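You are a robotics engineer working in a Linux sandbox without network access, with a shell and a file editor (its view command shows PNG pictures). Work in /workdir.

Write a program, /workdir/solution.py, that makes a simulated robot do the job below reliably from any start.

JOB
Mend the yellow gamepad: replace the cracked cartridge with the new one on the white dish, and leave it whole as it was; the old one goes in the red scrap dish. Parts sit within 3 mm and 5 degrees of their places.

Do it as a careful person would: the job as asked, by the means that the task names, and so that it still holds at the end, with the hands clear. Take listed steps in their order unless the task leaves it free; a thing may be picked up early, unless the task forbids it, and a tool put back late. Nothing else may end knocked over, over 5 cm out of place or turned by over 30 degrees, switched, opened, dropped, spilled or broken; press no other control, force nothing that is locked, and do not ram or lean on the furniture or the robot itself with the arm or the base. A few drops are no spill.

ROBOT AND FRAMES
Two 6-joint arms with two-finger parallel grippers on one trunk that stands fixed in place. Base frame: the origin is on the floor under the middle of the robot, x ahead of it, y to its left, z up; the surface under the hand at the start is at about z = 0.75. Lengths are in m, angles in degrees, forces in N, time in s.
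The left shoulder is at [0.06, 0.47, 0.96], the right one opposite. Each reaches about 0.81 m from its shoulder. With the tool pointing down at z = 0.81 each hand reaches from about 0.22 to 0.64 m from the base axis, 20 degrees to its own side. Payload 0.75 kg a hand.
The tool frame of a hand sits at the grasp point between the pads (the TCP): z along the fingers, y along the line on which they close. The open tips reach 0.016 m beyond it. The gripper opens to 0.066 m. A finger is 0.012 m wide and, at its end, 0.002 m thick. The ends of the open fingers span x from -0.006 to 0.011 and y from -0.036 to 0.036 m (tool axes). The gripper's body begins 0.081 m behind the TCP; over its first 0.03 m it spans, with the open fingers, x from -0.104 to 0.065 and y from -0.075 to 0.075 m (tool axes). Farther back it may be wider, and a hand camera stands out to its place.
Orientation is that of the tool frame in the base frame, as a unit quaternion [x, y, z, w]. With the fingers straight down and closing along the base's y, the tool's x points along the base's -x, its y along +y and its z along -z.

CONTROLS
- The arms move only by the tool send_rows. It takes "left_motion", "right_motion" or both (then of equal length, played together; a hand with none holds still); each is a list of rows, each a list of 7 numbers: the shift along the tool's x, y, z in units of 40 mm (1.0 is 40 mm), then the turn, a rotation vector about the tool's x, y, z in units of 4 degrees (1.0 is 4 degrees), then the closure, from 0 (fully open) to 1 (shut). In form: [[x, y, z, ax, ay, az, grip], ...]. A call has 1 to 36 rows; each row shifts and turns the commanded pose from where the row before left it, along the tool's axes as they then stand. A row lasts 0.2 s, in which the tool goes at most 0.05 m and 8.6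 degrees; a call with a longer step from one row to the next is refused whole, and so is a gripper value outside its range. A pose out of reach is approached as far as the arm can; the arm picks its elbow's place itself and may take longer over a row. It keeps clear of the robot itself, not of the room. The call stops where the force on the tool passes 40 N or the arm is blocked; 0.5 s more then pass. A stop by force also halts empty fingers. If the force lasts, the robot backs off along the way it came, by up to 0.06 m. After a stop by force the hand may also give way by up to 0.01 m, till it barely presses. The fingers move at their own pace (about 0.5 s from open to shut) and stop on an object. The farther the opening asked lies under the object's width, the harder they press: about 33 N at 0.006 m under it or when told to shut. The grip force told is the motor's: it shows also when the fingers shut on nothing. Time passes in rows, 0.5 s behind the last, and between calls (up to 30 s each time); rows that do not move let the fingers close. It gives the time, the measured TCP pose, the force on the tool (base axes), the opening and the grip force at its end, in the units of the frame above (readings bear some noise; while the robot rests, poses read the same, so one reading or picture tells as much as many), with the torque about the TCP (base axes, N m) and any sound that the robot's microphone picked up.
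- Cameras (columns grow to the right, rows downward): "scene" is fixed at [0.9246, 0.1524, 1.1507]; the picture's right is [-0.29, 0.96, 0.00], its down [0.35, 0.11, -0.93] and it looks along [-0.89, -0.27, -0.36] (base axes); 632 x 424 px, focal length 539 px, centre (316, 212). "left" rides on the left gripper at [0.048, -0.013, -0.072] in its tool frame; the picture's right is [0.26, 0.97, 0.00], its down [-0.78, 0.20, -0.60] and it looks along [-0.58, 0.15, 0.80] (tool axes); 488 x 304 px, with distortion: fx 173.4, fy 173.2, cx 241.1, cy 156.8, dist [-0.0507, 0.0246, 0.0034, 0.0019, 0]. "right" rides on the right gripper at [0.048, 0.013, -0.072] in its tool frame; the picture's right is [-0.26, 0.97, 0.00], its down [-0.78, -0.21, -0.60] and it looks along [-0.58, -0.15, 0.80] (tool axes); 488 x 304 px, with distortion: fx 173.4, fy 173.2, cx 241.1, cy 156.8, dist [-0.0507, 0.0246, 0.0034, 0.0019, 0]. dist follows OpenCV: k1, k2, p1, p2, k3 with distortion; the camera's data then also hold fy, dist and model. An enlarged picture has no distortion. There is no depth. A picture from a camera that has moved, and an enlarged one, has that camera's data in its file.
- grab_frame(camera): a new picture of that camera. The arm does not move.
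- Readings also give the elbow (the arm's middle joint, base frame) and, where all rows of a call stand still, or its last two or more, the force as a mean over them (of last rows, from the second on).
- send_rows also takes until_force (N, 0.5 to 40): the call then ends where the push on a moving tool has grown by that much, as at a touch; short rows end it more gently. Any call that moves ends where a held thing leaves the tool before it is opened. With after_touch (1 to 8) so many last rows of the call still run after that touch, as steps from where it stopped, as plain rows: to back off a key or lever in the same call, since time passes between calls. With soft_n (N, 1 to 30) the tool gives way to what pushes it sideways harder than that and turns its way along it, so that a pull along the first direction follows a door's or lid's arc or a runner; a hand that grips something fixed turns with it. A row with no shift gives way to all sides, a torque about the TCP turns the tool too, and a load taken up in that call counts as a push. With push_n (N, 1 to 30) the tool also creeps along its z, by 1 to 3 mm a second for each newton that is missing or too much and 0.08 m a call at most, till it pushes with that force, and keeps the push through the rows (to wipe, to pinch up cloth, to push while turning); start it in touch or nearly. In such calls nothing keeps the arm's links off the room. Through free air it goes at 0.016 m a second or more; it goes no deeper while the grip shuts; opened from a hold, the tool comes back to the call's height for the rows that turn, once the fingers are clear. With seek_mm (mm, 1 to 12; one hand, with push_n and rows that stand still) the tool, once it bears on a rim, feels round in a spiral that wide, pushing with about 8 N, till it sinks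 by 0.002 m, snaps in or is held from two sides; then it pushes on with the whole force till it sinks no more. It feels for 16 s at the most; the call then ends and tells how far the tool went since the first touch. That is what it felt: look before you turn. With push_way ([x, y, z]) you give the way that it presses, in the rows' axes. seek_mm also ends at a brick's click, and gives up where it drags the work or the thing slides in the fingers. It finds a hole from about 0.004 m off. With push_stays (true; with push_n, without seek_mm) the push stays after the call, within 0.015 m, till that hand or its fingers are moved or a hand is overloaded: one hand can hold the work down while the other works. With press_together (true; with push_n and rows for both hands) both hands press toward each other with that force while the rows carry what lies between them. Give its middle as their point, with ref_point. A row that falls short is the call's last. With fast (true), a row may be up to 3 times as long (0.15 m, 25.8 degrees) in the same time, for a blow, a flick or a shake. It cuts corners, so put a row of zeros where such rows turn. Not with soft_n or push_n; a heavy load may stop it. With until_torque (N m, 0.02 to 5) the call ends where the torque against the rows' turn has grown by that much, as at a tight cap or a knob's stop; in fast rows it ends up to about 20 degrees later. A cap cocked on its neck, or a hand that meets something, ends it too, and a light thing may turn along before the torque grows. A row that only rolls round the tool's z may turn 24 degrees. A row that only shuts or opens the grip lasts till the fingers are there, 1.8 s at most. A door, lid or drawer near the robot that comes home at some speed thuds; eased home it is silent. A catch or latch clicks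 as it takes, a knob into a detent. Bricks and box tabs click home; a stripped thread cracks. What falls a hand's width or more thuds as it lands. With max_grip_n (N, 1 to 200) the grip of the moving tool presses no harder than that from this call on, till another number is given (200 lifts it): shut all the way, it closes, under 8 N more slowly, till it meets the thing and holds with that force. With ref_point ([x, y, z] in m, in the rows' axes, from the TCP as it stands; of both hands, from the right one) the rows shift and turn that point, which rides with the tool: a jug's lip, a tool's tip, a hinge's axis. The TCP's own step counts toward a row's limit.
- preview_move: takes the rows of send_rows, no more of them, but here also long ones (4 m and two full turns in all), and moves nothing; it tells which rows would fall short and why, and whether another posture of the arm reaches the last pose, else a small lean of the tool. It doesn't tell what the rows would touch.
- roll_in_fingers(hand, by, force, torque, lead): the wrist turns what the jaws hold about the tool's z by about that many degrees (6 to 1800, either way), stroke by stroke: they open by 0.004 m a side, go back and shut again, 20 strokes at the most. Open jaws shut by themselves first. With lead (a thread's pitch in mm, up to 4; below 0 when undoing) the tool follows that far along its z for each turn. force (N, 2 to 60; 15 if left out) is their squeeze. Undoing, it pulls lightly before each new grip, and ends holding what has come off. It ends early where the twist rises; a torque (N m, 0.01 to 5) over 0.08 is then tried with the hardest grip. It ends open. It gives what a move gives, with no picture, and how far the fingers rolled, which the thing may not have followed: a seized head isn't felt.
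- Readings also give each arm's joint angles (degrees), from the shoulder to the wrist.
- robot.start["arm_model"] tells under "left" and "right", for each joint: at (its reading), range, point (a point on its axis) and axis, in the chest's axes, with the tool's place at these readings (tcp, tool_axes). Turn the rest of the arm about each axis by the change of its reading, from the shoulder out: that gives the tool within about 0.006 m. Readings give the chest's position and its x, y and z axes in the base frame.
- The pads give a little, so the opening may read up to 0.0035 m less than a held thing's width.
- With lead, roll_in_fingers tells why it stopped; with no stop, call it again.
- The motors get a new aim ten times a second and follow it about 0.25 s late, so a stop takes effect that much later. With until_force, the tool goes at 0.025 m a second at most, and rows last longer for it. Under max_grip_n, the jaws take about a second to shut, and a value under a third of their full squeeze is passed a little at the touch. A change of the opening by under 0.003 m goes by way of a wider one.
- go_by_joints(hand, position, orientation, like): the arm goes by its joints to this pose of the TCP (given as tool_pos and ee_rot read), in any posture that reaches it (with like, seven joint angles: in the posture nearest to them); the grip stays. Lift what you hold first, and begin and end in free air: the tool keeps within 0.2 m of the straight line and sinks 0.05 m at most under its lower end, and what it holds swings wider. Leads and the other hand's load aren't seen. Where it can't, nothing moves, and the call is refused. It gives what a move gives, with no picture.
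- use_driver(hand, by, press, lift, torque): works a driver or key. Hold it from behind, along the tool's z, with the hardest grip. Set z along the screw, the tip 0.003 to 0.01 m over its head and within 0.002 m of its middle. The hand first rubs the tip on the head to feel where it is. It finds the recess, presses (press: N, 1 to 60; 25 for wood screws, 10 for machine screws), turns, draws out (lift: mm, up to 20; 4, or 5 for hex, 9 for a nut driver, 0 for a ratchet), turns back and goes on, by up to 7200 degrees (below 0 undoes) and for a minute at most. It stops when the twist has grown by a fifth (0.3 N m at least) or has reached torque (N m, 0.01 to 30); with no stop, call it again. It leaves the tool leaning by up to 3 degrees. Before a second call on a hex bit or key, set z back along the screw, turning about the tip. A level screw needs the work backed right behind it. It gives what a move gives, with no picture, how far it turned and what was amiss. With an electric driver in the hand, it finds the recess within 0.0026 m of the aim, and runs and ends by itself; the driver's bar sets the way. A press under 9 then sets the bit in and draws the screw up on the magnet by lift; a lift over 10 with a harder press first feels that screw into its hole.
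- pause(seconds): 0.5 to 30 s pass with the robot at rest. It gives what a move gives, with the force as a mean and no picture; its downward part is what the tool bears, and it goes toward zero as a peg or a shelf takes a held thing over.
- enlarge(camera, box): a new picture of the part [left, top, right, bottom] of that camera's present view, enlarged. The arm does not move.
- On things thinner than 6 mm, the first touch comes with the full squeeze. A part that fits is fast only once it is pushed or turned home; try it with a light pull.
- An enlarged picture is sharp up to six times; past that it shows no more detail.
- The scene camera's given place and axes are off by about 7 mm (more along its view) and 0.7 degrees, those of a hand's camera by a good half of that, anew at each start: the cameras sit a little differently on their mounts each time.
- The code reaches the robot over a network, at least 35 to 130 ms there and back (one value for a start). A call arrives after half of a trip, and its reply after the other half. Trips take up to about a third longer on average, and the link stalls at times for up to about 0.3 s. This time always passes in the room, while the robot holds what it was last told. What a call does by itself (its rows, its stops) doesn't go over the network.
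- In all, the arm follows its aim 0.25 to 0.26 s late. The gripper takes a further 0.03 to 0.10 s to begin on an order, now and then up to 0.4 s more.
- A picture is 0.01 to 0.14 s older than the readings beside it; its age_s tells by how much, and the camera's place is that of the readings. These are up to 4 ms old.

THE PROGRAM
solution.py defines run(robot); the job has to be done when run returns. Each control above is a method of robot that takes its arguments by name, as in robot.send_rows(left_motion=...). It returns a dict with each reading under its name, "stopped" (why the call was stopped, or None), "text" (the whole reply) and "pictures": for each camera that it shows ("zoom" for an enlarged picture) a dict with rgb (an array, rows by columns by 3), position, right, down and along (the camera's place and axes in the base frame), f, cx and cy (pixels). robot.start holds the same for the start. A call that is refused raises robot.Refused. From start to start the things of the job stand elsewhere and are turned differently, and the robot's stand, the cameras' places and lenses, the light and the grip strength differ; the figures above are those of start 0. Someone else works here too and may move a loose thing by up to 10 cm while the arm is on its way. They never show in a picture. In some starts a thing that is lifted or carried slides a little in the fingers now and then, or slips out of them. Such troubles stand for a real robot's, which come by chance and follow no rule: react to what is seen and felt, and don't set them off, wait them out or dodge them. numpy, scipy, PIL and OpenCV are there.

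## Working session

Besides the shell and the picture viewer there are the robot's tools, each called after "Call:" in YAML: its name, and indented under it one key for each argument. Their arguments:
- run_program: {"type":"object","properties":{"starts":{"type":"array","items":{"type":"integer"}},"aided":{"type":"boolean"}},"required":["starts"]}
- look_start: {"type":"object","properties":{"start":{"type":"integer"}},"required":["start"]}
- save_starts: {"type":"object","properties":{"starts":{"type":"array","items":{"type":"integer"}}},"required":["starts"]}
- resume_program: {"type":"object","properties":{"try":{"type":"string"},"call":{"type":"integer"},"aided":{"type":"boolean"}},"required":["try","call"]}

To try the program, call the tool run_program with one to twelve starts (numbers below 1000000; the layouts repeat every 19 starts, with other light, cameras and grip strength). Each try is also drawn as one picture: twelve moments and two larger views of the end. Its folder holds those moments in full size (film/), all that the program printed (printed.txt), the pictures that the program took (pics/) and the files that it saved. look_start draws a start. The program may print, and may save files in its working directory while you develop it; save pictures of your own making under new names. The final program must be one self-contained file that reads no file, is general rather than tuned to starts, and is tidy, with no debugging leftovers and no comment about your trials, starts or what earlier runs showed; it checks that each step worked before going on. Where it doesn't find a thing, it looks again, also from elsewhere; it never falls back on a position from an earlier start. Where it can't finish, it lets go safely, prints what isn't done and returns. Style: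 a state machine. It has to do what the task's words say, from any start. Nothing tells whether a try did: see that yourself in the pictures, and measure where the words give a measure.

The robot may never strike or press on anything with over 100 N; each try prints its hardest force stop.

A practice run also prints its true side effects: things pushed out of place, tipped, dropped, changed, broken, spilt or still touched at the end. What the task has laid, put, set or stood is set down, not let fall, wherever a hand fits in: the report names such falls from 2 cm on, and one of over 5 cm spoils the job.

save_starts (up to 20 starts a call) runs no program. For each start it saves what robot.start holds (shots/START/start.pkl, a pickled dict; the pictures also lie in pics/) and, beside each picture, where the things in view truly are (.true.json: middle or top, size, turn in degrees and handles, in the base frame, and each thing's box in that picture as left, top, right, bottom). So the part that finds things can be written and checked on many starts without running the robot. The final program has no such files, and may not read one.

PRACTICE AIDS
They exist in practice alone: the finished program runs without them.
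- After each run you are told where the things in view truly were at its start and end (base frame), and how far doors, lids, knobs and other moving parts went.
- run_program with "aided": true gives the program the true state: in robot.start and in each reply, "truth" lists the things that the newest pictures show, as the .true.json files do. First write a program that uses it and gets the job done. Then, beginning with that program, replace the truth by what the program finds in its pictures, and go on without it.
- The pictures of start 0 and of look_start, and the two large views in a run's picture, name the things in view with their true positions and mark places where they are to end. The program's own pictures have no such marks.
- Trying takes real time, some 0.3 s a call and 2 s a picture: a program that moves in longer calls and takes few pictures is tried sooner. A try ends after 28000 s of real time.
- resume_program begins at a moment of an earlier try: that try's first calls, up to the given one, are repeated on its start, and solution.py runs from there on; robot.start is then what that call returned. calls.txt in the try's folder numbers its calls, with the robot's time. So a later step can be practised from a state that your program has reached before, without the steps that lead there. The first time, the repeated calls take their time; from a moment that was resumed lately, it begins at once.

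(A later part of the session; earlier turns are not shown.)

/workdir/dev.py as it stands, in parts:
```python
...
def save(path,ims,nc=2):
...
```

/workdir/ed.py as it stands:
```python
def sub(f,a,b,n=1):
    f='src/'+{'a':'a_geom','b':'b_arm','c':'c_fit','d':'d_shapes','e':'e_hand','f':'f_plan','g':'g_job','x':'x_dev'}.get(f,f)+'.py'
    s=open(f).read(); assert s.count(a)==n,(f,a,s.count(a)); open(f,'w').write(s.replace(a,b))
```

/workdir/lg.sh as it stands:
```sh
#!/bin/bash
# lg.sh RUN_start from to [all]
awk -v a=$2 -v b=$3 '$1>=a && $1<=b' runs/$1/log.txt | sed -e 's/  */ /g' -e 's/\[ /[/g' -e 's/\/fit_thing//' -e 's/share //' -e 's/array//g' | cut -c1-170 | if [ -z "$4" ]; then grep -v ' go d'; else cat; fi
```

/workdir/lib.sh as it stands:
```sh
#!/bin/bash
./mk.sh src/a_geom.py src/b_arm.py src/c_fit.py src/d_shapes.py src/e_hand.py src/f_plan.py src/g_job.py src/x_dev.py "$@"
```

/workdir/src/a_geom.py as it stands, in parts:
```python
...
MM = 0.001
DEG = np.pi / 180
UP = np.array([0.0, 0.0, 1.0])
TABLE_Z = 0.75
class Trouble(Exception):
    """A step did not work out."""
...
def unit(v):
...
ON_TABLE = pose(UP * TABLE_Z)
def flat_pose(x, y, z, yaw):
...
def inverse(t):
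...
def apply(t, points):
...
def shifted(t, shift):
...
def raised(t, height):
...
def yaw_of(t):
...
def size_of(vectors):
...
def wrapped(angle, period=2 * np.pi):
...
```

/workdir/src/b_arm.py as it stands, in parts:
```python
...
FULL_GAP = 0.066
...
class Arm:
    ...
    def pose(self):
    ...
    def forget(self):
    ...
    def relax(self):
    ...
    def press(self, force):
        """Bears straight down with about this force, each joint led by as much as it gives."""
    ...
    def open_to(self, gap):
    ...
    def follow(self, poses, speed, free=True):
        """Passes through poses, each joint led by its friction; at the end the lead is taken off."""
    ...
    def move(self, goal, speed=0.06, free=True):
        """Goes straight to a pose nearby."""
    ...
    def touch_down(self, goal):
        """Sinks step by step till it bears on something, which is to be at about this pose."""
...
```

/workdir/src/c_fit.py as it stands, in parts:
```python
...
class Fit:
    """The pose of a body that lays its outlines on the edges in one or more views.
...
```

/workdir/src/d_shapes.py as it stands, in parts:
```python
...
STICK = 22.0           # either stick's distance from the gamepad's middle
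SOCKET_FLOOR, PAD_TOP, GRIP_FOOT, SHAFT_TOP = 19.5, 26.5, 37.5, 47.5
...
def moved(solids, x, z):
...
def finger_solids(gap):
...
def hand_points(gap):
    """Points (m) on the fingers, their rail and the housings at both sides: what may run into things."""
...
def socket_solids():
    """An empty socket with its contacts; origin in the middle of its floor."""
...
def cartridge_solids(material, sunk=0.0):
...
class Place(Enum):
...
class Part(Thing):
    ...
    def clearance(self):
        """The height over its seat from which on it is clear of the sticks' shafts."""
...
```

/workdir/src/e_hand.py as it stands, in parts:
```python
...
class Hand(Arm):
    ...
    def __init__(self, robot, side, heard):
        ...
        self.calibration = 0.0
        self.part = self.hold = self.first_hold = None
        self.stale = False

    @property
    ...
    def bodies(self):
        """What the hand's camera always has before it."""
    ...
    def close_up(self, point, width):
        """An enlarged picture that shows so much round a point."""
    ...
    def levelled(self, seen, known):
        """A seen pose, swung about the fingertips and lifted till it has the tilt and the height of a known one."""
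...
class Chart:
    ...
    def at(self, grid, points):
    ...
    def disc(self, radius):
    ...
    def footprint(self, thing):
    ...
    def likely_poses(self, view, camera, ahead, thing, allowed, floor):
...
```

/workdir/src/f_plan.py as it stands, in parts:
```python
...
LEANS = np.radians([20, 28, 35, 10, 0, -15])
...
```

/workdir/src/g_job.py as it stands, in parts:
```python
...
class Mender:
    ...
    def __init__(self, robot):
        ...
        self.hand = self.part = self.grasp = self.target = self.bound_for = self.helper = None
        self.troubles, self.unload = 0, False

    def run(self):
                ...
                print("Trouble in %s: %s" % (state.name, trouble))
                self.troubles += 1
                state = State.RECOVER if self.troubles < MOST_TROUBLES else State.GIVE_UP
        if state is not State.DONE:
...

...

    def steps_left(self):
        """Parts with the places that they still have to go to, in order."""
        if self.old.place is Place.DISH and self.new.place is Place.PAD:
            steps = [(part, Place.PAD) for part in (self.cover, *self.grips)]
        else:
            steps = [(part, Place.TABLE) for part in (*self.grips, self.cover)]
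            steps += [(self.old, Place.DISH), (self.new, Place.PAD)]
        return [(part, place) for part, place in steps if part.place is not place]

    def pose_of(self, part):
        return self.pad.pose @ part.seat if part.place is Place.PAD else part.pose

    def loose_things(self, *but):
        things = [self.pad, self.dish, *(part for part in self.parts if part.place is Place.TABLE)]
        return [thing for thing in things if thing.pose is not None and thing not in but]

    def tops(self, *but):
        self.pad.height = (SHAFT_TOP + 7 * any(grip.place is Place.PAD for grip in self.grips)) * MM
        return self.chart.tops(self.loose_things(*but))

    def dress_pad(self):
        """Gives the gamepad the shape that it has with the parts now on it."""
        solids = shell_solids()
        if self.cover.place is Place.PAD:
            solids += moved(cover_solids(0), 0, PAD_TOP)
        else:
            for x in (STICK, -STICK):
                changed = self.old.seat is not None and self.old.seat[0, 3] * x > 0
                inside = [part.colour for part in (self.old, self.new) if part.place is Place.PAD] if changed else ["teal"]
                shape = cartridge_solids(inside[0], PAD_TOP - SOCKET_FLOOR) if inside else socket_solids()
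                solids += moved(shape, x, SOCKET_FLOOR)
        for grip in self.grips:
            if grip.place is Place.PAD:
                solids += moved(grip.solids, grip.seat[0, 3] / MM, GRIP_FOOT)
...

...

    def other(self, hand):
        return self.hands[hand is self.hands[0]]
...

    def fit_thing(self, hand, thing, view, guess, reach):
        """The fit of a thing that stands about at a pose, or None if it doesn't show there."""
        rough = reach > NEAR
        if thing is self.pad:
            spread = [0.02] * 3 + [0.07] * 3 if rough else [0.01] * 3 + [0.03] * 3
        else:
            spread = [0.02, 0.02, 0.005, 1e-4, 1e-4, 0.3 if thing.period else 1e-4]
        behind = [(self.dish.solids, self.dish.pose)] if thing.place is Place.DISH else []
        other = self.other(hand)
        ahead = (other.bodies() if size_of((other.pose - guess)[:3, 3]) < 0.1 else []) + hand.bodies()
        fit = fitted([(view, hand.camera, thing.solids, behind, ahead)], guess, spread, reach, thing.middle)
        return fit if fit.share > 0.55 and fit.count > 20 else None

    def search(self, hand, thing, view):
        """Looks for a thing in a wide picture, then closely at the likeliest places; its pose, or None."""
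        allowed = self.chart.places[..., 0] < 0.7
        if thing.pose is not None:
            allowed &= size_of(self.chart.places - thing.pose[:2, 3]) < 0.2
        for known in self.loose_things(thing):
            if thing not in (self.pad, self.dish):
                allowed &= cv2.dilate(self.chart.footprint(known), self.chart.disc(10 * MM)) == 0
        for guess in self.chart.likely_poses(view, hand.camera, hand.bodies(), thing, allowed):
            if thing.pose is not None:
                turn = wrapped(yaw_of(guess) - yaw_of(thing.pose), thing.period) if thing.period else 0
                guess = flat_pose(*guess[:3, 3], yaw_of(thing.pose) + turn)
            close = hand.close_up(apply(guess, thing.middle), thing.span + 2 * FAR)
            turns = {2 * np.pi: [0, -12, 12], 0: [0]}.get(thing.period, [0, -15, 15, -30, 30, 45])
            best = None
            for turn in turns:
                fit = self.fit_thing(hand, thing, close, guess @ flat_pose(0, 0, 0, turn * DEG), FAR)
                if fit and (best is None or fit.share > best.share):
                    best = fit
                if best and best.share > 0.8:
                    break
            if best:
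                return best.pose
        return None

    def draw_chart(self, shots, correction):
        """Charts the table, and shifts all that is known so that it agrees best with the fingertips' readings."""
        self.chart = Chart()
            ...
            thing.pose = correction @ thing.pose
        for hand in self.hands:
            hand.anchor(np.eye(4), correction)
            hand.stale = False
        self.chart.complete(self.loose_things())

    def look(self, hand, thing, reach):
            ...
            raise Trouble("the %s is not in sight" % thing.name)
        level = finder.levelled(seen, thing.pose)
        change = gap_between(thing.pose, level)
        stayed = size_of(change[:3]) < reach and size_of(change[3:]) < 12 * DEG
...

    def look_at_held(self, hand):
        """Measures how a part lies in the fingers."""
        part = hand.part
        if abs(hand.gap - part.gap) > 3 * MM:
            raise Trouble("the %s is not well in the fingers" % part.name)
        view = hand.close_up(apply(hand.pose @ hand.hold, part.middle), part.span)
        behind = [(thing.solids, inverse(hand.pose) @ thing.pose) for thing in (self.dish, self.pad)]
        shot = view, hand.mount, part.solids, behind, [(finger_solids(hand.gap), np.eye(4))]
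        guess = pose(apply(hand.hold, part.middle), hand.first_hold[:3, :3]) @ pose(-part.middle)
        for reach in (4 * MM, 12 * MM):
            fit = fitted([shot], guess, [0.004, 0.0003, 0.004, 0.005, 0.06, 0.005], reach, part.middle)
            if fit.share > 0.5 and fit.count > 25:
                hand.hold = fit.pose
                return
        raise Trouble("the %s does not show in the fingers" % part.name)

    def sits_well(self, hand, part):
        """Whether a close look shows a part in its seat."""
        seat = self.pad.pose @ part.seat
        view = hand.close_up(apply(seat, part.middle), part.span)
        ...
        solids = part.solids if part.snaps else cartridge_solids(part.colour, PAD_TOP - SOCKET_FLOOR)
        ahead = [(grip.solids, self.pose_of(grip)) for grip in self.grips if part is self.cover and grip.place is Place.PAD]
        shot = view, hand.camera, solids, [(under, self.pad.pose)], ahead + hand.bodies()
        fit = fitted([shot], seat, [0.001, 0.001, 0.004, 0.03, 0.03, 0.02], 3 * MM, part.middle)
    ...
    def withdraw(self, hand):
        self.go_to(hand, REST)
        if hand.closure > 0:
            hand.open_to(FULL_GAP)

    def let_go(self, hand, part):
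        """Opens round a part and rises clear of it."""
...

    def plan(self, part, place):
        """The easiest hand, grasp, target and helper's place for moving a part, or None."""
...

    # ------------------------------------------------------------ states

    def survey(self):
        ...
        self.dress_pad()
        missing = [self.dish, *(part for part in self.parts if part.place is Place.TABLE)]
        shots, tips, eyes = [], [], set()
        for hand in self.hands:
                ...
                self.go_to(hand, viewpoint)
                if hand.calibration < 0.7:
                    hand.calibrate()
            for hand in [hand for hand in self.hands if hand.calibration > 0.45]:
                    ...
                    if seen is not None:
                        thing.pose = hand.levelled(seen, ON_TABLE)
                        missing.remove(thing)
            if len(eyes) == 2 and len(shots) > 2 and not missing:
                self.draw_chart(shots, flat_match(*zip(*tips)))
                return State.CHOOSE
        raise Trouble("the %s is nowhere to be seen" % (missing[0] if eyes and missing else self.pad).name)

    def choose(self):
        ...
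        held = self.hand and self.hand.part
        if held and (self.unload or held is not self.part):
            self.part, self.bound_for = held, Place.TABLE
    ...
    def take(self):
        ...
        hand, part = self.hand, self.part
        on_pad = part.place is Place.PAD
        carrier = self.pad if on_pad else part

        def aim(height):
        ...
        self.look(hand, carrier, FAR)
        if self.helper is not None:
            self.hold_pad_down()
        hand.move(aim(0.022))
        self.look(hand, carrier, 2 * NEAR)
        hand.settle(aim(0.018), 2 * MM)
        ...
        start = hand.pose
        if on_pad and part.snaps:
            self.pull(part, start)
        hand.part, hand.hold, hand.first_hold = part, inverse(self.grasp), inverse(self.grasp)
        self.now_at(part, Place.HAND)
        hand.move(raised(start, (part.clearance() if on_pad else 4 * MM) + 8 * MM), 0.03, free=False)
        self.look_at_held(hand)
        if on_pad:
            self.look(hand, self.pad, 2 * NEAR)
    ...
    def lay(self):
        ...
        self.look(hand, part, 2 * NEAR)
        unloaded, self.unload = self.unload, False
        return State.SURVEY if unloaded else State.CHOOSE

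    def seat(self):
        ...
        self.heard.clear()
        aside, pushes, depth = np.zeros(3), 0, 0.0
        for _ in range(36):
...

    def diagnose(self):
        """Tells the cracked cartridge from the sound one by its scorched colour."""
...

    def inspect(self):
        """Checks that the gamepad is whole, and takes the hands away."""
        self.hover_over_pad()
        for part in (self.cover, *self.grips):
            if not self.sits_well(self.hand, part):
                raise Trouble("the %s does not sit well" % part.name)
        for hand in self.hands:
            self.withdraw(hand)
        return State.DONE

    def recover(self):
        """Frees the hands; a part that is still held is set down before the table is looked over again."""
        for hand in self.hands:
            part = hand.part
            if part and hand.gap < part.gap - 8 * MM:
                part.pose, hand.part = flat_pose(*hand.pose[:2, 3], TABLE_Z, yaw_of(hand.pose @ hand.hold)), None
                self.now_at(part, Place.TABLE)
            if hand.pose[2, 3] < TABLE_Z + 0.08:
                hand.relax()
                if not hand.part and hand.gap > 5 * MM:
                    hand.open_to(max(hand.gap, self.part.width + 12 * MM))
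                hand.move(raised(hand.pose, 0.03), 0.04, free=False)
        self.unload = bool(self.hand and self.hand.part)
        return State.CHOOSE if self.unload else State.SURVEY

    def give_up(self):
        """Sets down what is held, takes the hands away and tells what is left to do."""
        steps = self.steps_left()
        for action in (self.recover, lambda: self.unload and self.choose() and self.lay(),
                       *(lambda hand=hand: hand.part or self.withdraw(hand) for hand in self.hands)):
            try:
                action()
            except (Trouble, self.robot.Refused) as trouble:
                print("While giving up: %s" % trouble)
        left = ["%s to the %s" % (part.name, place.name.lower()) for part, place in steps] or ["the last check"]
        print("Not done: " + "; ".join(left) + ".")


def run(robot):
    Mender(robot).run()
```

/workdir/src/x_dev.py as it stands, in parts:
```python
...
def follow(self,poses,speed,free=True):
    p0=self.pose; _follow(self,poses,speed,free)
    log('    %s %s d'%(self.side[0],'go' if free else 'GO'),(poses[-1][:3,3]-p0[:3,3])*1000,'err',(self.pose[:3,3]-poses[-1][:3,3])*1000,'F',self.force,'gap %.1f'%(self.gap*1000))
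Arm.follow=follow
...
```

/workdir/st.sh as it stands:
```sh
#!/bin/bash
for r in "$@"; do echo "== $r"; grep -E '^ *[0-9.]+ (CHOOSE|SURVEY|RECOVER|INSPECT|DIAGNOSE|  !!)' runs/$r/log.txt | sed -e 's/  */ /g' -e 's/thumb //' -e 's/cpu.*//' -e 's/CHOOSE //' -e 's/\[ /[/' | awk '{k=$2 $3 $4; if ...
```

```bash
cd /workdir; cat > t15.py <<'E'
from ed import sub
s=open('src/g_job.py').read()
def between(a,b,new):
    global s
    i=s.index(a); j=s.index(b,i); s=s[:i]+new+s[j:]
def rep(a,b):
    global s
    assert s.count(a)==1,(a,s.count(a)); s=s.replace(a,b)

rep("        self.troubles, self.unload = 0, False\n","        self.troubles = self.fumbles = 0      # in all, and since the last part was taken\n")
rep("                self.troubles += 1\n                state","                self.troubles, self.fumbles = self.troubles + 1, self.fumbles + 1\n                state")
between("    def steps_left(self):","    def tops(self",'''    def steps_left(self):
        """Parts with the places that they still have to go to, in order."""
        if self.old.place is not Place.DISH or self.new.place is not Place.PAD:
            steps = [(part, Place.TABLE) for part in (*self.grips, self.cover)]
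            steps += [(self.old, Place.DISH), (self.new, Place.PAD)]
        else:
            steps = [(grip, Place.TABLE) for grip in self.grips if self.cover.place is not Place.PAD]
            steps += [(part, Place.PAD) for part in (self.cover, *self.grips)]
        return [(part, place) for part, place in steps if part.place is not place]

    def pose_of(self, part):
        return self.pad.pose @ part.seat if part.place is Place.PAD else part.pose

    def loose_parts(self):
        return [part for part in self.parts if part.place in (Place.TABLE, Place.ASTRAY)]

    def loose_things(self, *but):
        things = [self.pad, self.dish, *self.loose_parts()]
        return [thing for thing in things if thing.pose is not None and thing not in but]

    def is_on_pad(self, part):
        return part.place is not Place.HAND and self.pose_of(part)[2, 3] > TABLE_Z + 15 * MM

    def is_at_seat(self, t, seat):
        return size_of((t - self.pad.pose @ seat)[:2, 3]) < 8 * MM

''')
rep('''        else:
            for x in (STICK, -STICK):
                changed = self.old.seat is not None and self.old.seat[0, 3] * x > 0
                inside = [part.colour for part in (self.old, self.new) if part.place is Place.PAD] if changed else ["teal"]
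                shape = cartridge_solids(inside[0], PAD_TOP - SOCKET_FLOOR) if inside else socket_solids()
                solids += moved(shape, x, SOCKET_FLOOR)
''','''        elif self.cover.place is not Place.ASTRAY:
            for x in (STICK, -STICK):
                colours = ["teal"]
                if self.old.seat is not None and self.old.seat[0, 3] * x > 0:
                    colours = [part.colour for part in (self.old, self.new) if part.place is Place.PAD]
                shape = cartridge_solids(colours[0], PAD_TOP - SOCKET_FLOOR) if colours else socket_solids()
                solids += moved(shape, x, SOCKET_FLOOR)
''')
rep('''    def other(self, hand):''','''    def lose(self, part, t):
        """Notes that a part has come to rest somewhere near this pose."""
        part.pose = flat_pose(*t[:2, 3], TABLE_Z, yaw_of(t))
        self.now_at(part, Place.ASTRAY)

    def note_found(self, hand, thing, seen):
        """Notes where a thing was seen; a part stays astray unless it stands where it may stay."""
        if thing.place is Place.ASTRAY:
            if self.chart.at(self.chart.footprint(self.dish), seen[:3, 3]):
                self.now_at(thing, Place.DISH if thing is self.old else Place.ASTRAY)
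            elif seen[2, 3] < TABLE_Z + 10 * MM and seen[2, 2] > np.cos(10 * DEG):
                self.now_at(thing, Place.TABLE)
        thing.pose = seen if thing.place is Place.ASTRAY else hand.levelled(seen, ON_TABLE)

    def other(self, hand):''')
between("    def fit_thing(self","    def draw_chart(",'''    def fit_thing(self, hand, thing, view, guess, reach):
        """The fit of a thing that stands about at a pose, or None if it doesn't show there."""
        astray, spin = thing.place is Place.ASTRAY, 0.3 if thing.period else 1e-4
        if thing is self.pad:
            spread = [0.02] * 3 + [0.07] * 3 if reach > NEAR else [0.01] * 3 + [0.03] * 3
        else:
            spread = [0.02, 0.02, 0.01, 0.1, 0.1, spin] if astray else [0.02, 0.02, 0.005, 1e-4, 1e-4, spin]
        floors = (self.dish, self.pad) if astray or thing.place is Place.DISH else ()
        behind = [(floor.solids, floor.pose) for floor in floors]
        other = self.other(hand)
        ahead = (other.bodies() if size_of((other.pose - guess)[:3, 3]) < 0.1 else []) + hand.bodies()
        fit = fitted([(view, hand.camera, thing.solids, behind, ahead)], guess, spread, reach, thing.middle)
        return fit if fit.share > 0.55 and fit.count > 20 else None

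    def guesses(self, hand, thing, view):
        """The poses that a wide picture suggests for a thing; a part astray may also lie on the gamepad."""
        chart, astray = self.chart, thing.place is Place.ASTRAY
        allowed = chart.places[..., 0] < 0.7
        if thing.pose is not None:
            allowed &= size_of(chart.places - thing.pose[:2, 3]) < 0.2
        for known in self.loose_things(thing) if thing in self.parts else []:
            if known in self.parts or not astray:
                allowed &= cv2.dilate(chart.footprint(known), chart.disc(4 * MM if astray else 10 * MM)) == 0
        shot = view, hand.camera, hand.bodies(), thing
        poses = chart.likely_poses(*shot, allowed, TABLE_Z)
        if astray:
            poses += chart.likely_poses(*shot, allowed * chart.footprint(self.pad), TABLE_Z + PAD_TOP * MM)
            poses += [] if thing.seat is None else [raised(self.pad.pose @ thing.seat, thing.rim / 2)]
        return poses

    def is_twin(self, part, t):
        """Whether what was seen at a pose is the like of a part on the other stick."""
        if part.place is not Place.ASTRAY or part.seat is None or part is self.cover:
            return False
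        return self.is_at_seat(t, pose(part.seat[:3, 3] * (-1, 1, 1)))

    def search(self, hand, thing, view):
        """Looks for a thing in a wide picture, then closely at the likeliest places; its pose, or None."""
        astray, best = thing.place is Place.ASTRAY, None
        for guess in self.guesses(hand, thing, view):
            if thing.pose is not None:
                turn = wrapped(yaw_of(guess) - yaw_of(thing.pose), thing.period) if thing.period else 0
                guess = flat_pose(*guess[:3, 3], yaw_of(thing.pose) + turn)
            close = hand.close_up(apply(guess, thing.middle), thing.span + 2 * FAR)
            for turn in {2 * np.pi: [0, -12, 12], 0: [0]}.get(thing.period, [0, -15, 15, -30, 30, 45]):
                fit = self.fit_thing(hand, thing, close, guess @ flat_pose(0, 0, 0, turn * DEG), FAR)
                if fit and (best is None or fit.share > best.share) and not self.is_twin(thing, fit.pose):
                    best = fit
                if fit and fit.share > 0.8:
                    break
            if best and not astray:
                break
        return best.pose if best and best.share > (0.7 if astray else 0) else None

''')
rep('''        level = finder.levelled(seen, thing.pose)
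''','''        level = seen if thing.place is Place.ASTRAY else finder.levelled(seen, thing.pose)
''')
between("    def look_at_held(self","    def sits_well(",'''    def look_at_held(self, hand):
        """Measures how a part lies in the fingers; the last measure stands unless the part has clearly slid."""
        part = hand.part
        if abs(hand.gap - part.gap) > 3 * MM:
            raise Trouble("the %s is not well in the fingers" % part.name)
        view = hand.close_up(apply(hand.pose @ hand.hold, part.middle), part.span)
        behind = [(thing.solids, inverse(hand.pose) @ thing.pose) for thing in (self.dish, self.pad)]
        shot = view, hand.mount, part.solids, behind, [(finger_solids(hand.gap), np.eye(4))]
        unchanged = Fit([shot], hand.hold, [1e-6] * 6, 0, part.middle).share if hand.hold_seen else 0
        for reach in (4 * MM, 12 * MM):
            fit = fitted([shot], hand.hold, [0.004, 0.0003, 0.004, 0.005, 0.06, 0.005], reach, part.middle)
            if unchanged > max(fit.share - 0.15, 0.5):
                return
            if fit.share > 0.5 and fit.count > 25:
                hand.hold, hand.hold_seen = fit.pose, True
                return
        raise Trouble("the %s does not show in the fingers" % part.name)

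''')
rep('''        ahead = [(grip.solids, self.pose_of(grip)) for grip in self.grips if part is self.cover and grip.place is Place.PAD]
''','''        over = [grip for grip in self.grips if part is self.cover and grip.place is Place.PAD]
        ahead = [(grip.solids, self.pose_of(grip)) for grip in over]
''')
rep('''        if hand.closure > 0:
            hand.open_to(FULL_GAP)
''','''        if hand.closure > 0 and not hand.part:
            hand.open_to(FULL_GAP)
''')
between("    def plan(self","    # ------------------------------------------------------------ states",'''    def crowding(self, t):
        """How nearly the fingers of a hand at this pose open toward the nearest stick beside them."""
        ways = (apply(self.pad.pose, np.outer((STICK, -STICK), (MM, 0, 0))) - t[:3, 3])[:, :2]
        return abs(t[:2, 1] @ unit(min((way for way in ways if size_of(way) > 10 * MM), key=size_of)))

    def grasps(self, part):
        """The ways to take a part, each as cost, hand, grasp and helper's place."""
        start, on_pad = self.pose_of(part), self.is_on_pad(part)
        held_down = on_pad and part.snaps and self.is_at_seat(start, part.seat)
        tops, points = self.tops(part, self.pad if on_pad else None), hand_points(part.width + 12 * MM)
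        for hand in self.hands:
            for turn in (0, np.pi) if held_down else turns_of(part):
                extra, helper, leans = 0, None, LEANS
                if held_down:
                    extra, helper = self.helper_options(hand, turn + yaw_of(inverse(self.pad.pose) @ start))
                    close = helper is not None and abs(helper[0, 3] - part.seat[0, 3]) < 0.04
                    extra, leans = extra + 3 * (not close), LEANS[int(close):3]
                for lean in leans:
                    grasp = part.grasp(turn, lean)
                    cost = extra + strain(hand, start @ grasp, points, self.chart, tops)
                    cost += ((lean - LEANS[0]) / (15 * DEG)) ** 2 + on_pad * self.crowding(start @ grasp)
                    yield cost + np.random.rand() * min(self.troubles, 4), hand, grasp, helper

    def plan(self, part, place):
        """The easiest hand, grasp, target and helper's place for moving a part, or None."""
        laden = part.place is Place.HAND
        start = self.hand.pose @ self.hand.hold if laden else self.pose_of(part)
        poses, costs = self.targets(part, start, place)
        tops = self.tops(part, {Place.PAD: self.pad, Place.DISH: self.dish}.get(place))
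        points, spare = hand_points(part.width + 12 * MM), 0.02 * (place is Place.TABLE)
        options = []
        for cost, hand, grasp, helper in [(0, self.hand, inverse(self.hand.hold), None)] if laden else self.grasps(part):
            if cost < np.inf and len(poses):
                totals = cost + costs + strain(hand, poses @ grasp, points, self.chart, tops, spare)
                for k in np.argsort(totals)[:4]:
                    stops = [(hand, poses[k] @ grasp)] + ([] if laden else [(hand, start @ grasp)])
                    options.append((totals[k], (hand, grasp, poses[k], helper), stops))
        return cheapest(options)[1]

''')
rep('''        missing = [self.dish, *(part for part in self.parts if part.place is Place.TABLE)]
''','''        missing = [self.dish, *self.loose_parts()]
''')
rep("                if hand.calibration < 0.7:\n","                if hand.calibration < 0.7 and not hand.part:\n")
rep('''                        thing.pose = hand.levelled(seen, ON_TABLE)
                        missing.remove(thing)
''','''                        self.note_found(hand, thing, seen)
                        missing.remove(thing)
''')
rep('''        raise Trouble("the %s is nowhere''','''        for part in self.parts:
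            if eyes and part in missing and self.dish not in missing:
                self.now_at(part, Place.ASTRAY)
        raise Trouble("the %s is nowhere''')
rep("        if held and (self.unload or held is not self.part):","        if held and (self.fumbles > 1 or held is not self.part):")
rep('''        on_pad = part.place is Place.PAD
        carrier = self.pad if on_pad else part
''','''        on_pad, carrier = self.is_on_pad(part), self.pad if part.place is Place.PAD else part
''')
rep('''        if on_pad and part.snaps:
            self.pull(part, start)
        hand.part, hand.hold, hand.first_hold = part, inverse(self.grasp), inverse(self.grasp)
''','''        if self.helper is not None:
            self.pull(part, start)
        hand.part, hand.hold, hand.hold_seen, self.fumbles = part, inverse(self.grasp), False, 0
''')
rep('''        self.look_at_held(hand)
        hand.touch_down(''','''        if self.fumbles < 2:
            self.look_at_held(hand)
        hand.touch_down(''')
rep('''        unloaded, self.unload = self.unload, False
        return State.SURVEY if unloaded else State.CHOOSE
''','''        return State.CHOOSE
''')
between("        aside, pushes, depth =","    def diagnose(",'''        aside, tries, force = np.zeros(3), 0, 0
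        for _ in range(36):
            off = measure()
            miss = size_of((off - aside)[:2])
            if off[2] < 3 * MM and (self.is_fast(False) if part.snaps else force or off[2] < 1.5 * MM):
                break
            if off[2] < part.rim - 3.5 * MM and force < 30:
                force += 10
                hand.press(force)
            elif off[2] > part.clearance() + 2 * MM and miss > 2.5 * MM:
                hand.move(aim(part.clearance() + 5 * MM), 0.04)
            elif miss > 0.9 * MM or off[2] > part.rim + 4 * MM or force:
                hand.move(shifted(aim(part.rim + 2 * MM), aside), 0.025, free=not force)
                force = 0
            else:
                hand.move(shifted(aim(min(off[2], part.rim) - 6 * MM), aside), 0.015, free=False)
                aside[:2] = np.random.normal(0, 0.3 * MM * min(tries, 4), 2)
                tries += 1
        else:
            raise Trouble("the %s does not go in" % part.name)
        self.now_at(part, Place.PAD)
        self.let_go(hand, part)
        self.look(hand, self.pad, 2 * NEAR)
        return State.CHOOSE if self.sits_well(hand, part) else State.INSPECT

''')
between("    def inspect(self","def run(robot)",'''    def inspect(self):
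        """Checks the parts that were put in; if the gamepad is whole, takes the hands away."""
        self.hover_over_pad()
        for part in (self.cover, *self.grips) if self.cover.place is Place.PAD else (self.new,):
            if part.place is Place.PAD and not self.sits_well(self.hand, part):
                self.lose(part, self.pose_of(part))
                raise Trouble("the %s does not sit well" % part.name)
        if self.steps_left():
            return State.CHOOSE
        self.withdraw_both()
        return State.DONE

    def recover(self):
        """Takes the load off the arms, notes whether a part has slipped out, and rises clear."""
        for hand in self.hands:
            low = hand.pose[2, 3] < TABLE_Z + 0.08
            if low or hand.part:
                hand.relax()
            if hand.part and hand.gap < hand.part.gap - 8 * MM:
                self.lose(hand.part, hand.pose @ hand.hold)
                hand.part = None
            if low and not hand.part and hand.gap > 5 * MM:
                hand.open_to(max(hand.gap, self.part.width + 12 * MM))
            if low:
                hand.move(raised(hand.pose, 0.03), 0.04, free=False)
        return State.SURVEY

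    def set_aside(self):
        """Sets down the part that is still held, if any."""
        if self.hand and self.hand.part:
            self.fumbles = 2
            self.choose()
            self.lay()

    def give_up(self):
        """Sets down what is held, takes the hands away and tells what is left to do."""
        for action in (self.recover, self.set_aside, self.withdraw_both):
            try:
                action()
            except (Trouble, self.robot.Refused) as trouble:
                print("While giving up: %s" % trouble)
        left = ["%s to the %s" % (part.name, place.name.lower()) for part, place in self.steps_left()]
        print("Not done: %s." % ("; ".join(left) or "the last check"))


''')
rep('''    def let_go(self''','''    def withdraw_both(self):
        for hand in self.hands:
            self.withdraw(hand)

    def let_go(self''')
rep('''        for hand in self.hands:
            self.withdraw(hand)
            hand.forget()
''','''        self.withdraw_both()
        for hand in self.hands:
            hand.forget()
''')
open('src/g_job.py','w').write(s)
sub('e','''        self.part = self.hold = self.first_hold = None
        self.stale = False
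''','''        self.part = self.hold = None
        self.hold_seen = self.stale = False
''')
sub('x',''''gap %.1f'%(self.gap*1000))''',''''gap %.1f'%(self.gap*1000),'w%d'%(self.q[4]/DEG))''')
E
python t15.py
cat > src/y_drop.py <<'E'

# dev only: open the fingers at random moments of a carry
RNG=None; DROPS=[0]; MOST_TROUBLES=12; MOST_STEPS=130; P_DROP=0.5; MOST_DROPS=4
_travel=Mender.travel
def travel(self,hand,goal):
    global RNG
    if RNG is None: RNG=np.random.default_rng(int(abs(self.robot.start['left_tool_pos'][0])*1e5+abs(self.robot.start['right_tool_pos'][1])*1e8))
    if not hand.part or hand.part.__dict__.get('dropped',0)>DROPS[0]-1>=0 or DROPS[0]>=MOST_DROPS or RNG.random()>P_DROP: return _travel(self,hand,goal)
    def cut(poses,speed,free=True):
        del hand.follow
        f=RNG.random(); hand.follow(poses[:int(f*len(poses))+1],speed,free)
        DROPS[0]+=1; hand.part.dropped=DROPS[0]; p=hand.pose@hand.hold
        hand.open_to(hand.part.width+8*MM); hand.open_to(0)
        log('DROP',hand.part.name,'at %.2f'%f,'in pad frame',(inverse(self.pad.pose)@p)[:3,3]*1000)
        print('drop',hand.part.name,'%.0f'%CLOCK[0],(inverse(self.pad.pose)@p)[:3,3]*1000)
        hand.close_up(p[:3,3]*(1,1,0)+UP*0.77,0.14)
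        raise Trouble('dropped')
    hand.follow=cut
    try: _travel(self,hand,goal)
    finally: hand.__dict__.pop('follow',None)
Mender.travel=travel
_nf=Mender.note_found
def nf(self,hand,thing,seen):
    a=thing.place is Place.ASTRAY; _nf(self,hand,thing,seen)
    if a: log('FOUND',thing.name,thing.place.name,(inverse(self.pad.pose)@seen)[:3,3]*1000,'tilt %.0f'%(np.arccos(seen[2,2])/DEG))
Mender.note_found=nf
E
sed -i 's/(CHOOSE|SURVEY/(DROP|FOUND|CHOOSE|SURVEY/' st.sh; ./lib.sh
```

```text
1683 solution.py
```

Call:
run_program:
  starts: [148,137,136]

```text
start 148: the program ran to its end; ended at 381 s after 324 calls; force stops 0; side effects: none; picture: runs/040_start148/film.png
truly, at the start (base frame, m): yellow gamepad middle [0.277, 0.034, 0.765], turned -113.0 degrees; cartridge middle [0.445, 0.041, 0.764], turned 55.0 degrees; stick cover middle [0.282, 0.032, 0.781], turned -113.0 degrees; thumb grip middle [0.291, 0.053, 0.796], turned -113.0 degrees; thumb grip middle [0.274, 0.012, 0.796], turned -113.0 degrees; red scrap dish top [0.415, 0.122, 0.754], turned -90.0 degrees; white dish middle [0.398, -0.038, 0.754], turned -90.0 degrees; service card middle [0.469, -0.075, 0.79], turned -90.0 degrees; kitchen scale tare button middle [0.524, 0.015, 0.769], slid to -0.0 (shut 0.0, open 0.002); red scrap dish middle [0.415, 0.122, 0.758], turned -90.0 degrees; cordless soldering iron middle [0.528, -0.183, 0.762], turned -90.0 degrees; iron's power key middle [0.528, -0.184, 0.772], slid to -0.0 (shut 0.0, open 0.002); soldering tray middle [0.565, -0.19, 0.757], turned -90.0 degrees; kitchen scale middle [0.61, 0.07, 0.759], turned -90.0 degrees; green circuit board middle [0.592, -0.24, 0.756], turned -90.0 degrees; solder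 reel middle [0.679, -0.128, 0.762], turned -130.0 degrees
truly, at the end (base frame, m): yellow gamepad middle [0.277, 0.04, 0.765], turned -111.0 degrees; cartridge middle [0.274, 0.018, 0.783], turned 69.0 degrees; stick cover middle [0.282, 0.038, 0.781], turned -112.0 degrees; thumb grip middle [0.29, 0.059, 0.796], turned -112.0 degrees; thumb grip middle [0.274, 0.018, 0.796], turned -112.0 degrees; cracked cartridge middle [0.415, 0.119, 0.768], turned -120.0 degrees; red scrap dish top [0.415, 0.122, 0.754], turned -90.0 degrees; iron's power key middle [0.528, -0.184, 0.772], slid to -0.0 (shut 0.0, open 0.002); red scrap dish middle [0.415, 0.122, 0.758], turned -90.0 degrees; cordless soldering iron middle [0.528, -0.183, 0.762], turned -90.0 degrees; green circuit board middle [0.592, -0.24, 0.756], turned -90.0 degrees; soldering tray middle [0.565, -0.19, 0.757], turned -90.0 degrees; service card middle [0.469, -0.075, 0.79], turned -90.0 degrees; white dish middle [0.398, -0.038, 0.754], turned -90.0 degrees; thumb stick middle [0.526, -0.62, 0.782], turned to -0.0 degrees (shut 0.0, open 20.0); kitchen scale tare button middle [0.524, 0.015, 0.769], slid to -0.0 (shut 0.0, open 0.002)
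truly, parts that move: kitchen scale tare button slides from 0 (shut) to 2 (open) mm: -0 at the start, -0 to -0 on the way, -0 at the end; iron's power key slides from 0 (shut) to 2 (open) mm: -0 at the start, -0 to -0 on the way, -0 at the end; thumb stick turns from 0 (shut) to 20 (open) degrees: -0 at the start, -0 to -0 on the way, -0 at the end
t 381.4 cpu 24 fits 116

start 137: the program ran to its end; ended at 464 s after 348 calls; force stops 0; side effects: none; picture: runs/040_start137/film.png
truly, at the start (base frame, m): yellow gamepad middle [0.393, -0.079, 0.765], turned -81.0 degrees; cartridge middle [0.56, -0.048, 0.764], turned -70.0 degrees; stick cover middle [0.399, -0.078, 0.781], turned -81.0 degrees; thumb grip middle [0.395, -0.056, 0.796], turned -81.0 degrees; thumb grip middle [0.402, -0.1, 0.796], turned -81.0 degrees; red scrap dish top [0.515, 0.022, 0.754], turned -90.0 degrees; red scrap dish middle [0.515, 0.022, 0.758], turned -90.0 degrees; white dish middle [0.498, -0.138, 0.754], turned -90.0 degrees; kitchen scale tare button middle [0.624, -0.085, 0.769], slid to -0.0 (shut 0.0, open 0.002); service card middle [0.569, -0.175, 0.79], turned -90.0 degrees; kitchen scale middle [0.71, -0.03, 0.759], turned -90.0 degrees
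truly, at the end (base frame, m): yellow gamepad middle [0.39, -0.08, 0.765], turned -81.0 degrees; cartridge middle [0.399, -0.1, 0.783], turned -81.0 degrees; stick cover middle [0.396, -0.079, 0.781], turned -80.0 degrees; thumb grip middle [0.392, -0.057, 0.796], turned -81.0 degrees; thumb grip middle [0.399, -0.101, 0.796], turned -81.0 degrees; cracked cartridge middle [0.51, 0.013, 0.768], turned -76.0 degrees; red scrap dish top [0.515, 0.022, 0.754], turned -90.0 degrees; service card middle [0.569, -0.175, 0.79], turned -90.0 degrees; white dish middle [0.498, -0.138, 0.754], turned -90.0 degrees; cordless soldering iron middle [0.628, -0.283, 0.762], turned -90.0 degrees; soldering tray middle [0.665, -0.29, 0.757], turned -90.0 degrees; red scrap dish middle [0.515, 0.022, 0.758], turned -90.0 degrees; kitchen scale tare button middle [0.624, -0.085, 0.769], slid to -0.0 (shut 0.0, open 0.002)
truly, parts that move: kitchen scale tare button slides from 0 (shut) to 2 (open) mm: -0 at the start, -0 to -0 on the way, -0 at the end; curing drawer slides from 0 (shut) to 92 (open) mm: 0 at the start, 0 to 0 on the way, 0 at the end
t 463.5 cpu 25 fits 123

start 136: the program ran to its end; ended at 599 s after 548 calls; force stops 0; side effects: none; picture: runs/040_start136/film.png
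truly, at the start (base frame, m): yellow gamepad middle [0.328, -0.185, 0.765], turned -92.0 degrees; cartridge middle [0.44, -0.024, 0.764], turned -166.0 degrees; stick cover middle [0.333, -0.185, 0.781], turned -92.0 degrees; thumb grip middle [0.334, -0.163, 0.796], turned -92.0 degrees; thumb grip middle [0.333, -0.207, 0.796], turned -92.0 degrees; red scrap dish top [0.323, -0.026, 0.754], turned -81.0 degrees; red scrap dish middle [0.323, -0.026, 0.758], turned -81.0 degrees; iron's power key middle [0.578, -0.334, 0.772], slid to -0.0 (shut 0.0, open 0.002); service card middle [0.519, -0.225, 0.79], turned -90.0 degrees; cordless soldering iron middle [0.578, -0.333, 0.762], turned -90.0 degrees; white dish middle [0.448, -0.188, 0.754], turned -90.0 degrees; soldering tray middle [0.615, -0.34, 0.757], turned -90.0 degrees; green circuit board middle [0.642, -0.39, 0.756], turned -90.0 degrees; kitchen scale tare button middle [0.574, -0.135, 0.769], slid to -0.0 (shut 0.0, open 0.002); blue circuit board middle [0.735, -0.36, 0.753], turned -90.0 degrees; kitchen scale middle [0.66, -0.08, 0.759], turned -90.0 degrees
truly, at the end (base frame, m): yellow gamepad middle [0.325, -0.181, 0.765], turned -92.0 degrees; cartridge middle [0.332, -0.159, 0.783], turned -92.0 degrees; cartridge middle [0.33, -0.203, 0.783], turned 179.0 degrees; stick cover middle [0.331, -0.181, 0.781], turned -91.0 degrees; thumb grip middle [0.332, -0.364, 0.758], turned -92.0 degrees; thumb grip middle [0.391, -0.35, 0.76], turned -33.0 degrees; cracked cartridge middle [0.323, -0.025, 0.768], turned -96.0 degrees; red scrap dish top [0.323, -0.026, 0.754], turned -81.0 degrees; service card middle [0.519, -0.225, 0.79], turned -90.0 degrees; white dish middle [0.448, -0.188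, 0.754], turned -90.0 degrees; soldering tray middle [0.615, -0.34, 0.757], turned -90.0 degrees; kitchen scale tare button middle [0.574, -0.135, 0.769], slid to -0.0 (shut 0.0, open 0.002); green circuit board middle [0.642, -0.39, 0.756], turned -90.0 degrees; red scrap dish middle [0.323, -0.026, 0.758], turned -81.0 degrees
truly, parts that move: iron's power key slides from 0 (shut) to 2 (open) mm: -0 at the start, -0 to -0 on the way, -0 at the end; kitchen scale tare button slides from 0 (shut) to 2 (open) mm: -0 at the start, -0 to -0 on the way, -0 at the end
Trouble in TAKE: the thumb grip is not in sight
Trouble in SURVEY: the thumb grip is nowhere to be seen
Trouble in SURVEY: the thumb grip is nowhere to be seen
Trouble in SURVEY: the thumb grip is nowhere to be seen
Not done: thumb grip to the pad; thumb grip to the pad.
t 598.8 cpu 71 fits 274
```

```bash
cd /workdir; N=40 ./st.sh 040_start136; grep -n '!!' runs/040_start136/log.txt | head -3
```

```text
== 040_start136
 0.0 SURVEY 
 37.2 grip TABLE right turn 180 lean 20 to [350. -310. 750.] -91 helper 
 149.5 cover TABLE right turn 180 lean 20 to [410. -310. 750.] -91 helper 
 207.6 DIAGNOSE cracked cartridge right
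 215.9 cracked cartridge DISH right turn 180 lean 10 to [323. -23.8 754. ] -96 
 254.7 new cartridge PAD right turn 0 lean 20 to [332.3 -206.6 769.5] -1 
 300.8 cover PAD right turn 180 lean 20 to [333. -184.6 776.5] -91 
 344.0 grip PAD right turn 0 lean 20 to [332.3 -206.6 787.5] -91 
 355.2 !! Trouble the grip is not in sight
 355.2 RECOVER grip right
 359.5 SURVEY grip right
 444.8 !! Trouble the grip is nowhere to be seen
 444.8 RECOVER grip right
 444.8 SURVEY grip right
 517.5 !! Trouble the grip is nowhere to be seen
 517.5 RECOVER grip right
 517.5 SURVEY grip right
 589.6 !! Trouble the grip is nowhere to be seen
 589.6 RECOVER grip right
252: 355.2   !! Trouble the thumb grip is not in sight
332: 444.8   !! Trouble the thumb grip is nowhere to be seen
456: 517.5   !! Trouble the thumb grip is nowhere to be seen
```

View /workdir/runs/040_start136/film.png

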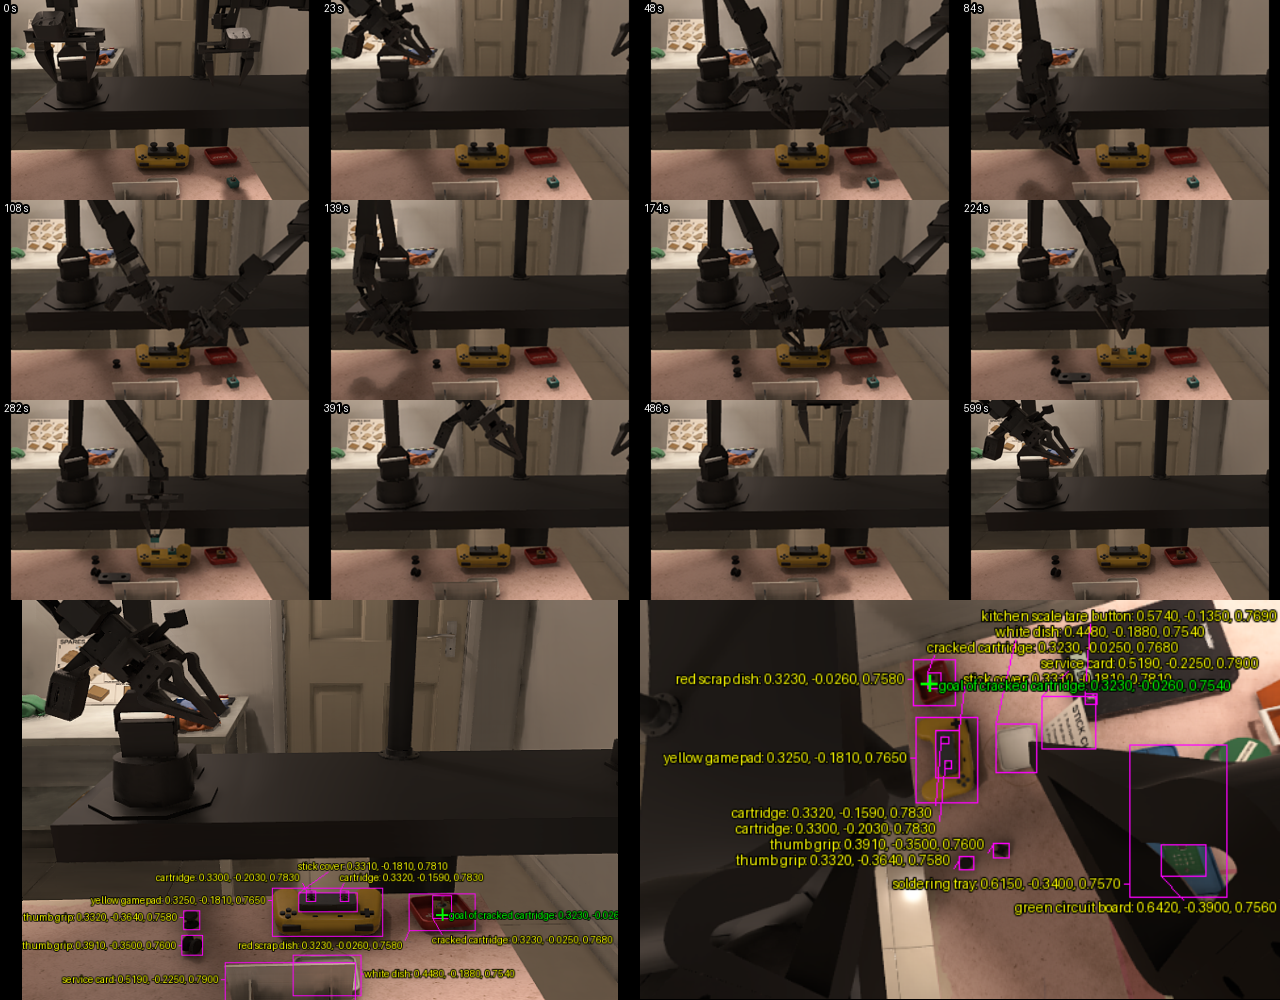

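```bash
cd /workdir; ls runs/040_start136/film; ./lg.sh 040_start136 128 152 all | cut -c1-130; echo; ./lg.sh 040_start136 186 208 all | cut -c1-130; python - <<'E'
from PIL import Image
import glob
fs=sorted(glob.glob('runs/040_start136/film/*'))
ims=[Image.open(f).convert('RGB') for f in fs[4:10]]
print(ims[0].size)
W,H=ims[0].size
c=[i.crop((int(W*.2),int(H*.68),int(W*.6),H)).resize((500,int(500*H*.32/(W*.4))),Image.LANCZOS).point(lambda v:255*(v/255)**.6) for i in ims]
o=Image.new('RGB',(1500,2*c[0].size[1]))
for k,i in enumerate(c): o.paste(i,(k%3*500,k//3*i.size[1]))
o.save('tmp/a.png')
E
```

```text
00_0s.png
01_23s.png
02_48s.png
03_84s.png
04_108s.png
05_139s.png
06_174s.png
07_224s.png
08_282s.png
09_391s.png
10_486s.png
11_599s.png
 129.2 l go d [0. 0. 40.] err [-0.8 2.6 -7.7] F [3.1 -3.2 -1.3] gap 0.0 w33
 134.5 l go d [54.9 435.8 227.5] err [-0.6 3.2 0.4] F [0.4 0.3 0.1] gap 0.0 w78
 135.7 CHOOSE thumb grip TABLE right turn -179 lean 27 to [330. -370. 750.] -91 cpu 0.3
 135.7 LAY thumb grip right
 139.1 r go d [-4.2 -207.6 -25.6] err [-0.9 0.4 0.7] F [-0.5 0.3 -0.8] gap 17.5 w36
 139.1 fit#25 g/lay/look_at_held black 1.00 n 57 [0. 0.1 -0.1 -0.1 -0.2 -0. ]
 141.1 r go d [0.9 -0.4 -21.7] err [1.8 0.1 -0.1] F [0.5 -0.4 -0.9] gap 17.5 w33
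 142.7 r GO d [-1.8 -0.1 -5.9] err [0.3 0.3 -0.5] F [0.7 -0.5 -0.2] gap 17.5 w33
 144.1 r GO d [-0.3 -0.3 -2.5] err [-0.2 0.5 0. ] F [-0.3 -0.1 -0.2] gap 17.5 w32
 145.5 r GO d [0.2 -0.5 -3. ] err [0.6 0.6 1.9] F [-2.8 -1.2 8.5] gap 17.5 w32
 149.5 r GO d [0. 0. 40.] err [0.1 -1.6 -0.4] F [-0.3 0.1 -1.1] gap 32.5 w38
 149.5 fit#26 lay/look black 0.96 n 67 [0.3 0.3 0.3 -0. 0. 0. ]
 149.5 CHOOSE cover TABLE right turn 180 lean 20 to [410. -310. 750.] -91 helper cpu 0.1
 149.5 TAKE cover right

 186.4 l go d [0. 0. 40.] err [0.5 0.8 -5.1] F [0.9 -1. -2. ] gap 0.0 w34
 191.7 l go d [54.9 437.4 224.8] err [-1.2 2.1 4.1] F [0.7 0.6 0.2] gap 0.0 w79
 192.9 CHOOSE cover TABLE right turn -179 lean 20 to [410. -310. 750.] -92 cpu 0.2
 192.9 LAY cover right
 195.8 r go d [75.6 -124.5 -22.5] err [0.7 -0.5 0.4] F [2.8 0.5 -0.4] gap 29.0 w35
 195.8 fit#34 g/lay/look_at_held grey 0.68 n 113 [-0.1 -0. -0.1 -0. 0.3 0.2]
 197.8 r go d [-0.7 0.5 -21.4] err [0.5 1.2 2.1] F [-1.6 0. 4. ] gap 29.0 w33
 199.6 r GO d [-0.5 -1.2 -8.1] err [3.3 3.2 3. ] F [-1.4 -0.1 4.2] gap 29.0 w32
 201.2 r GO d [-3.3 -3.2 -6. ] err [2.6 1.9 1.6] F [-1.1 0.6 3.7] gap 29.0 w31
 202.8 r GO d [-2.6 -1.9 -4.6] err [2.4 1. 1.9] F [0.9 -0.4 7.6] gap 29.0 w31
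 207.6 r GO d [0. 0. 40.] err [0.2 -0.8 -4.4] F [0.6 1.2 -1.8] gap 42.0 w36
 207.6 fit#35 lay/look grey 0.97 n 183 [-0.1 0.1 0.8 -0. 0. -0.6]
 207.6 DIAGNOSE cracked cartridge right
(640, 400)
```

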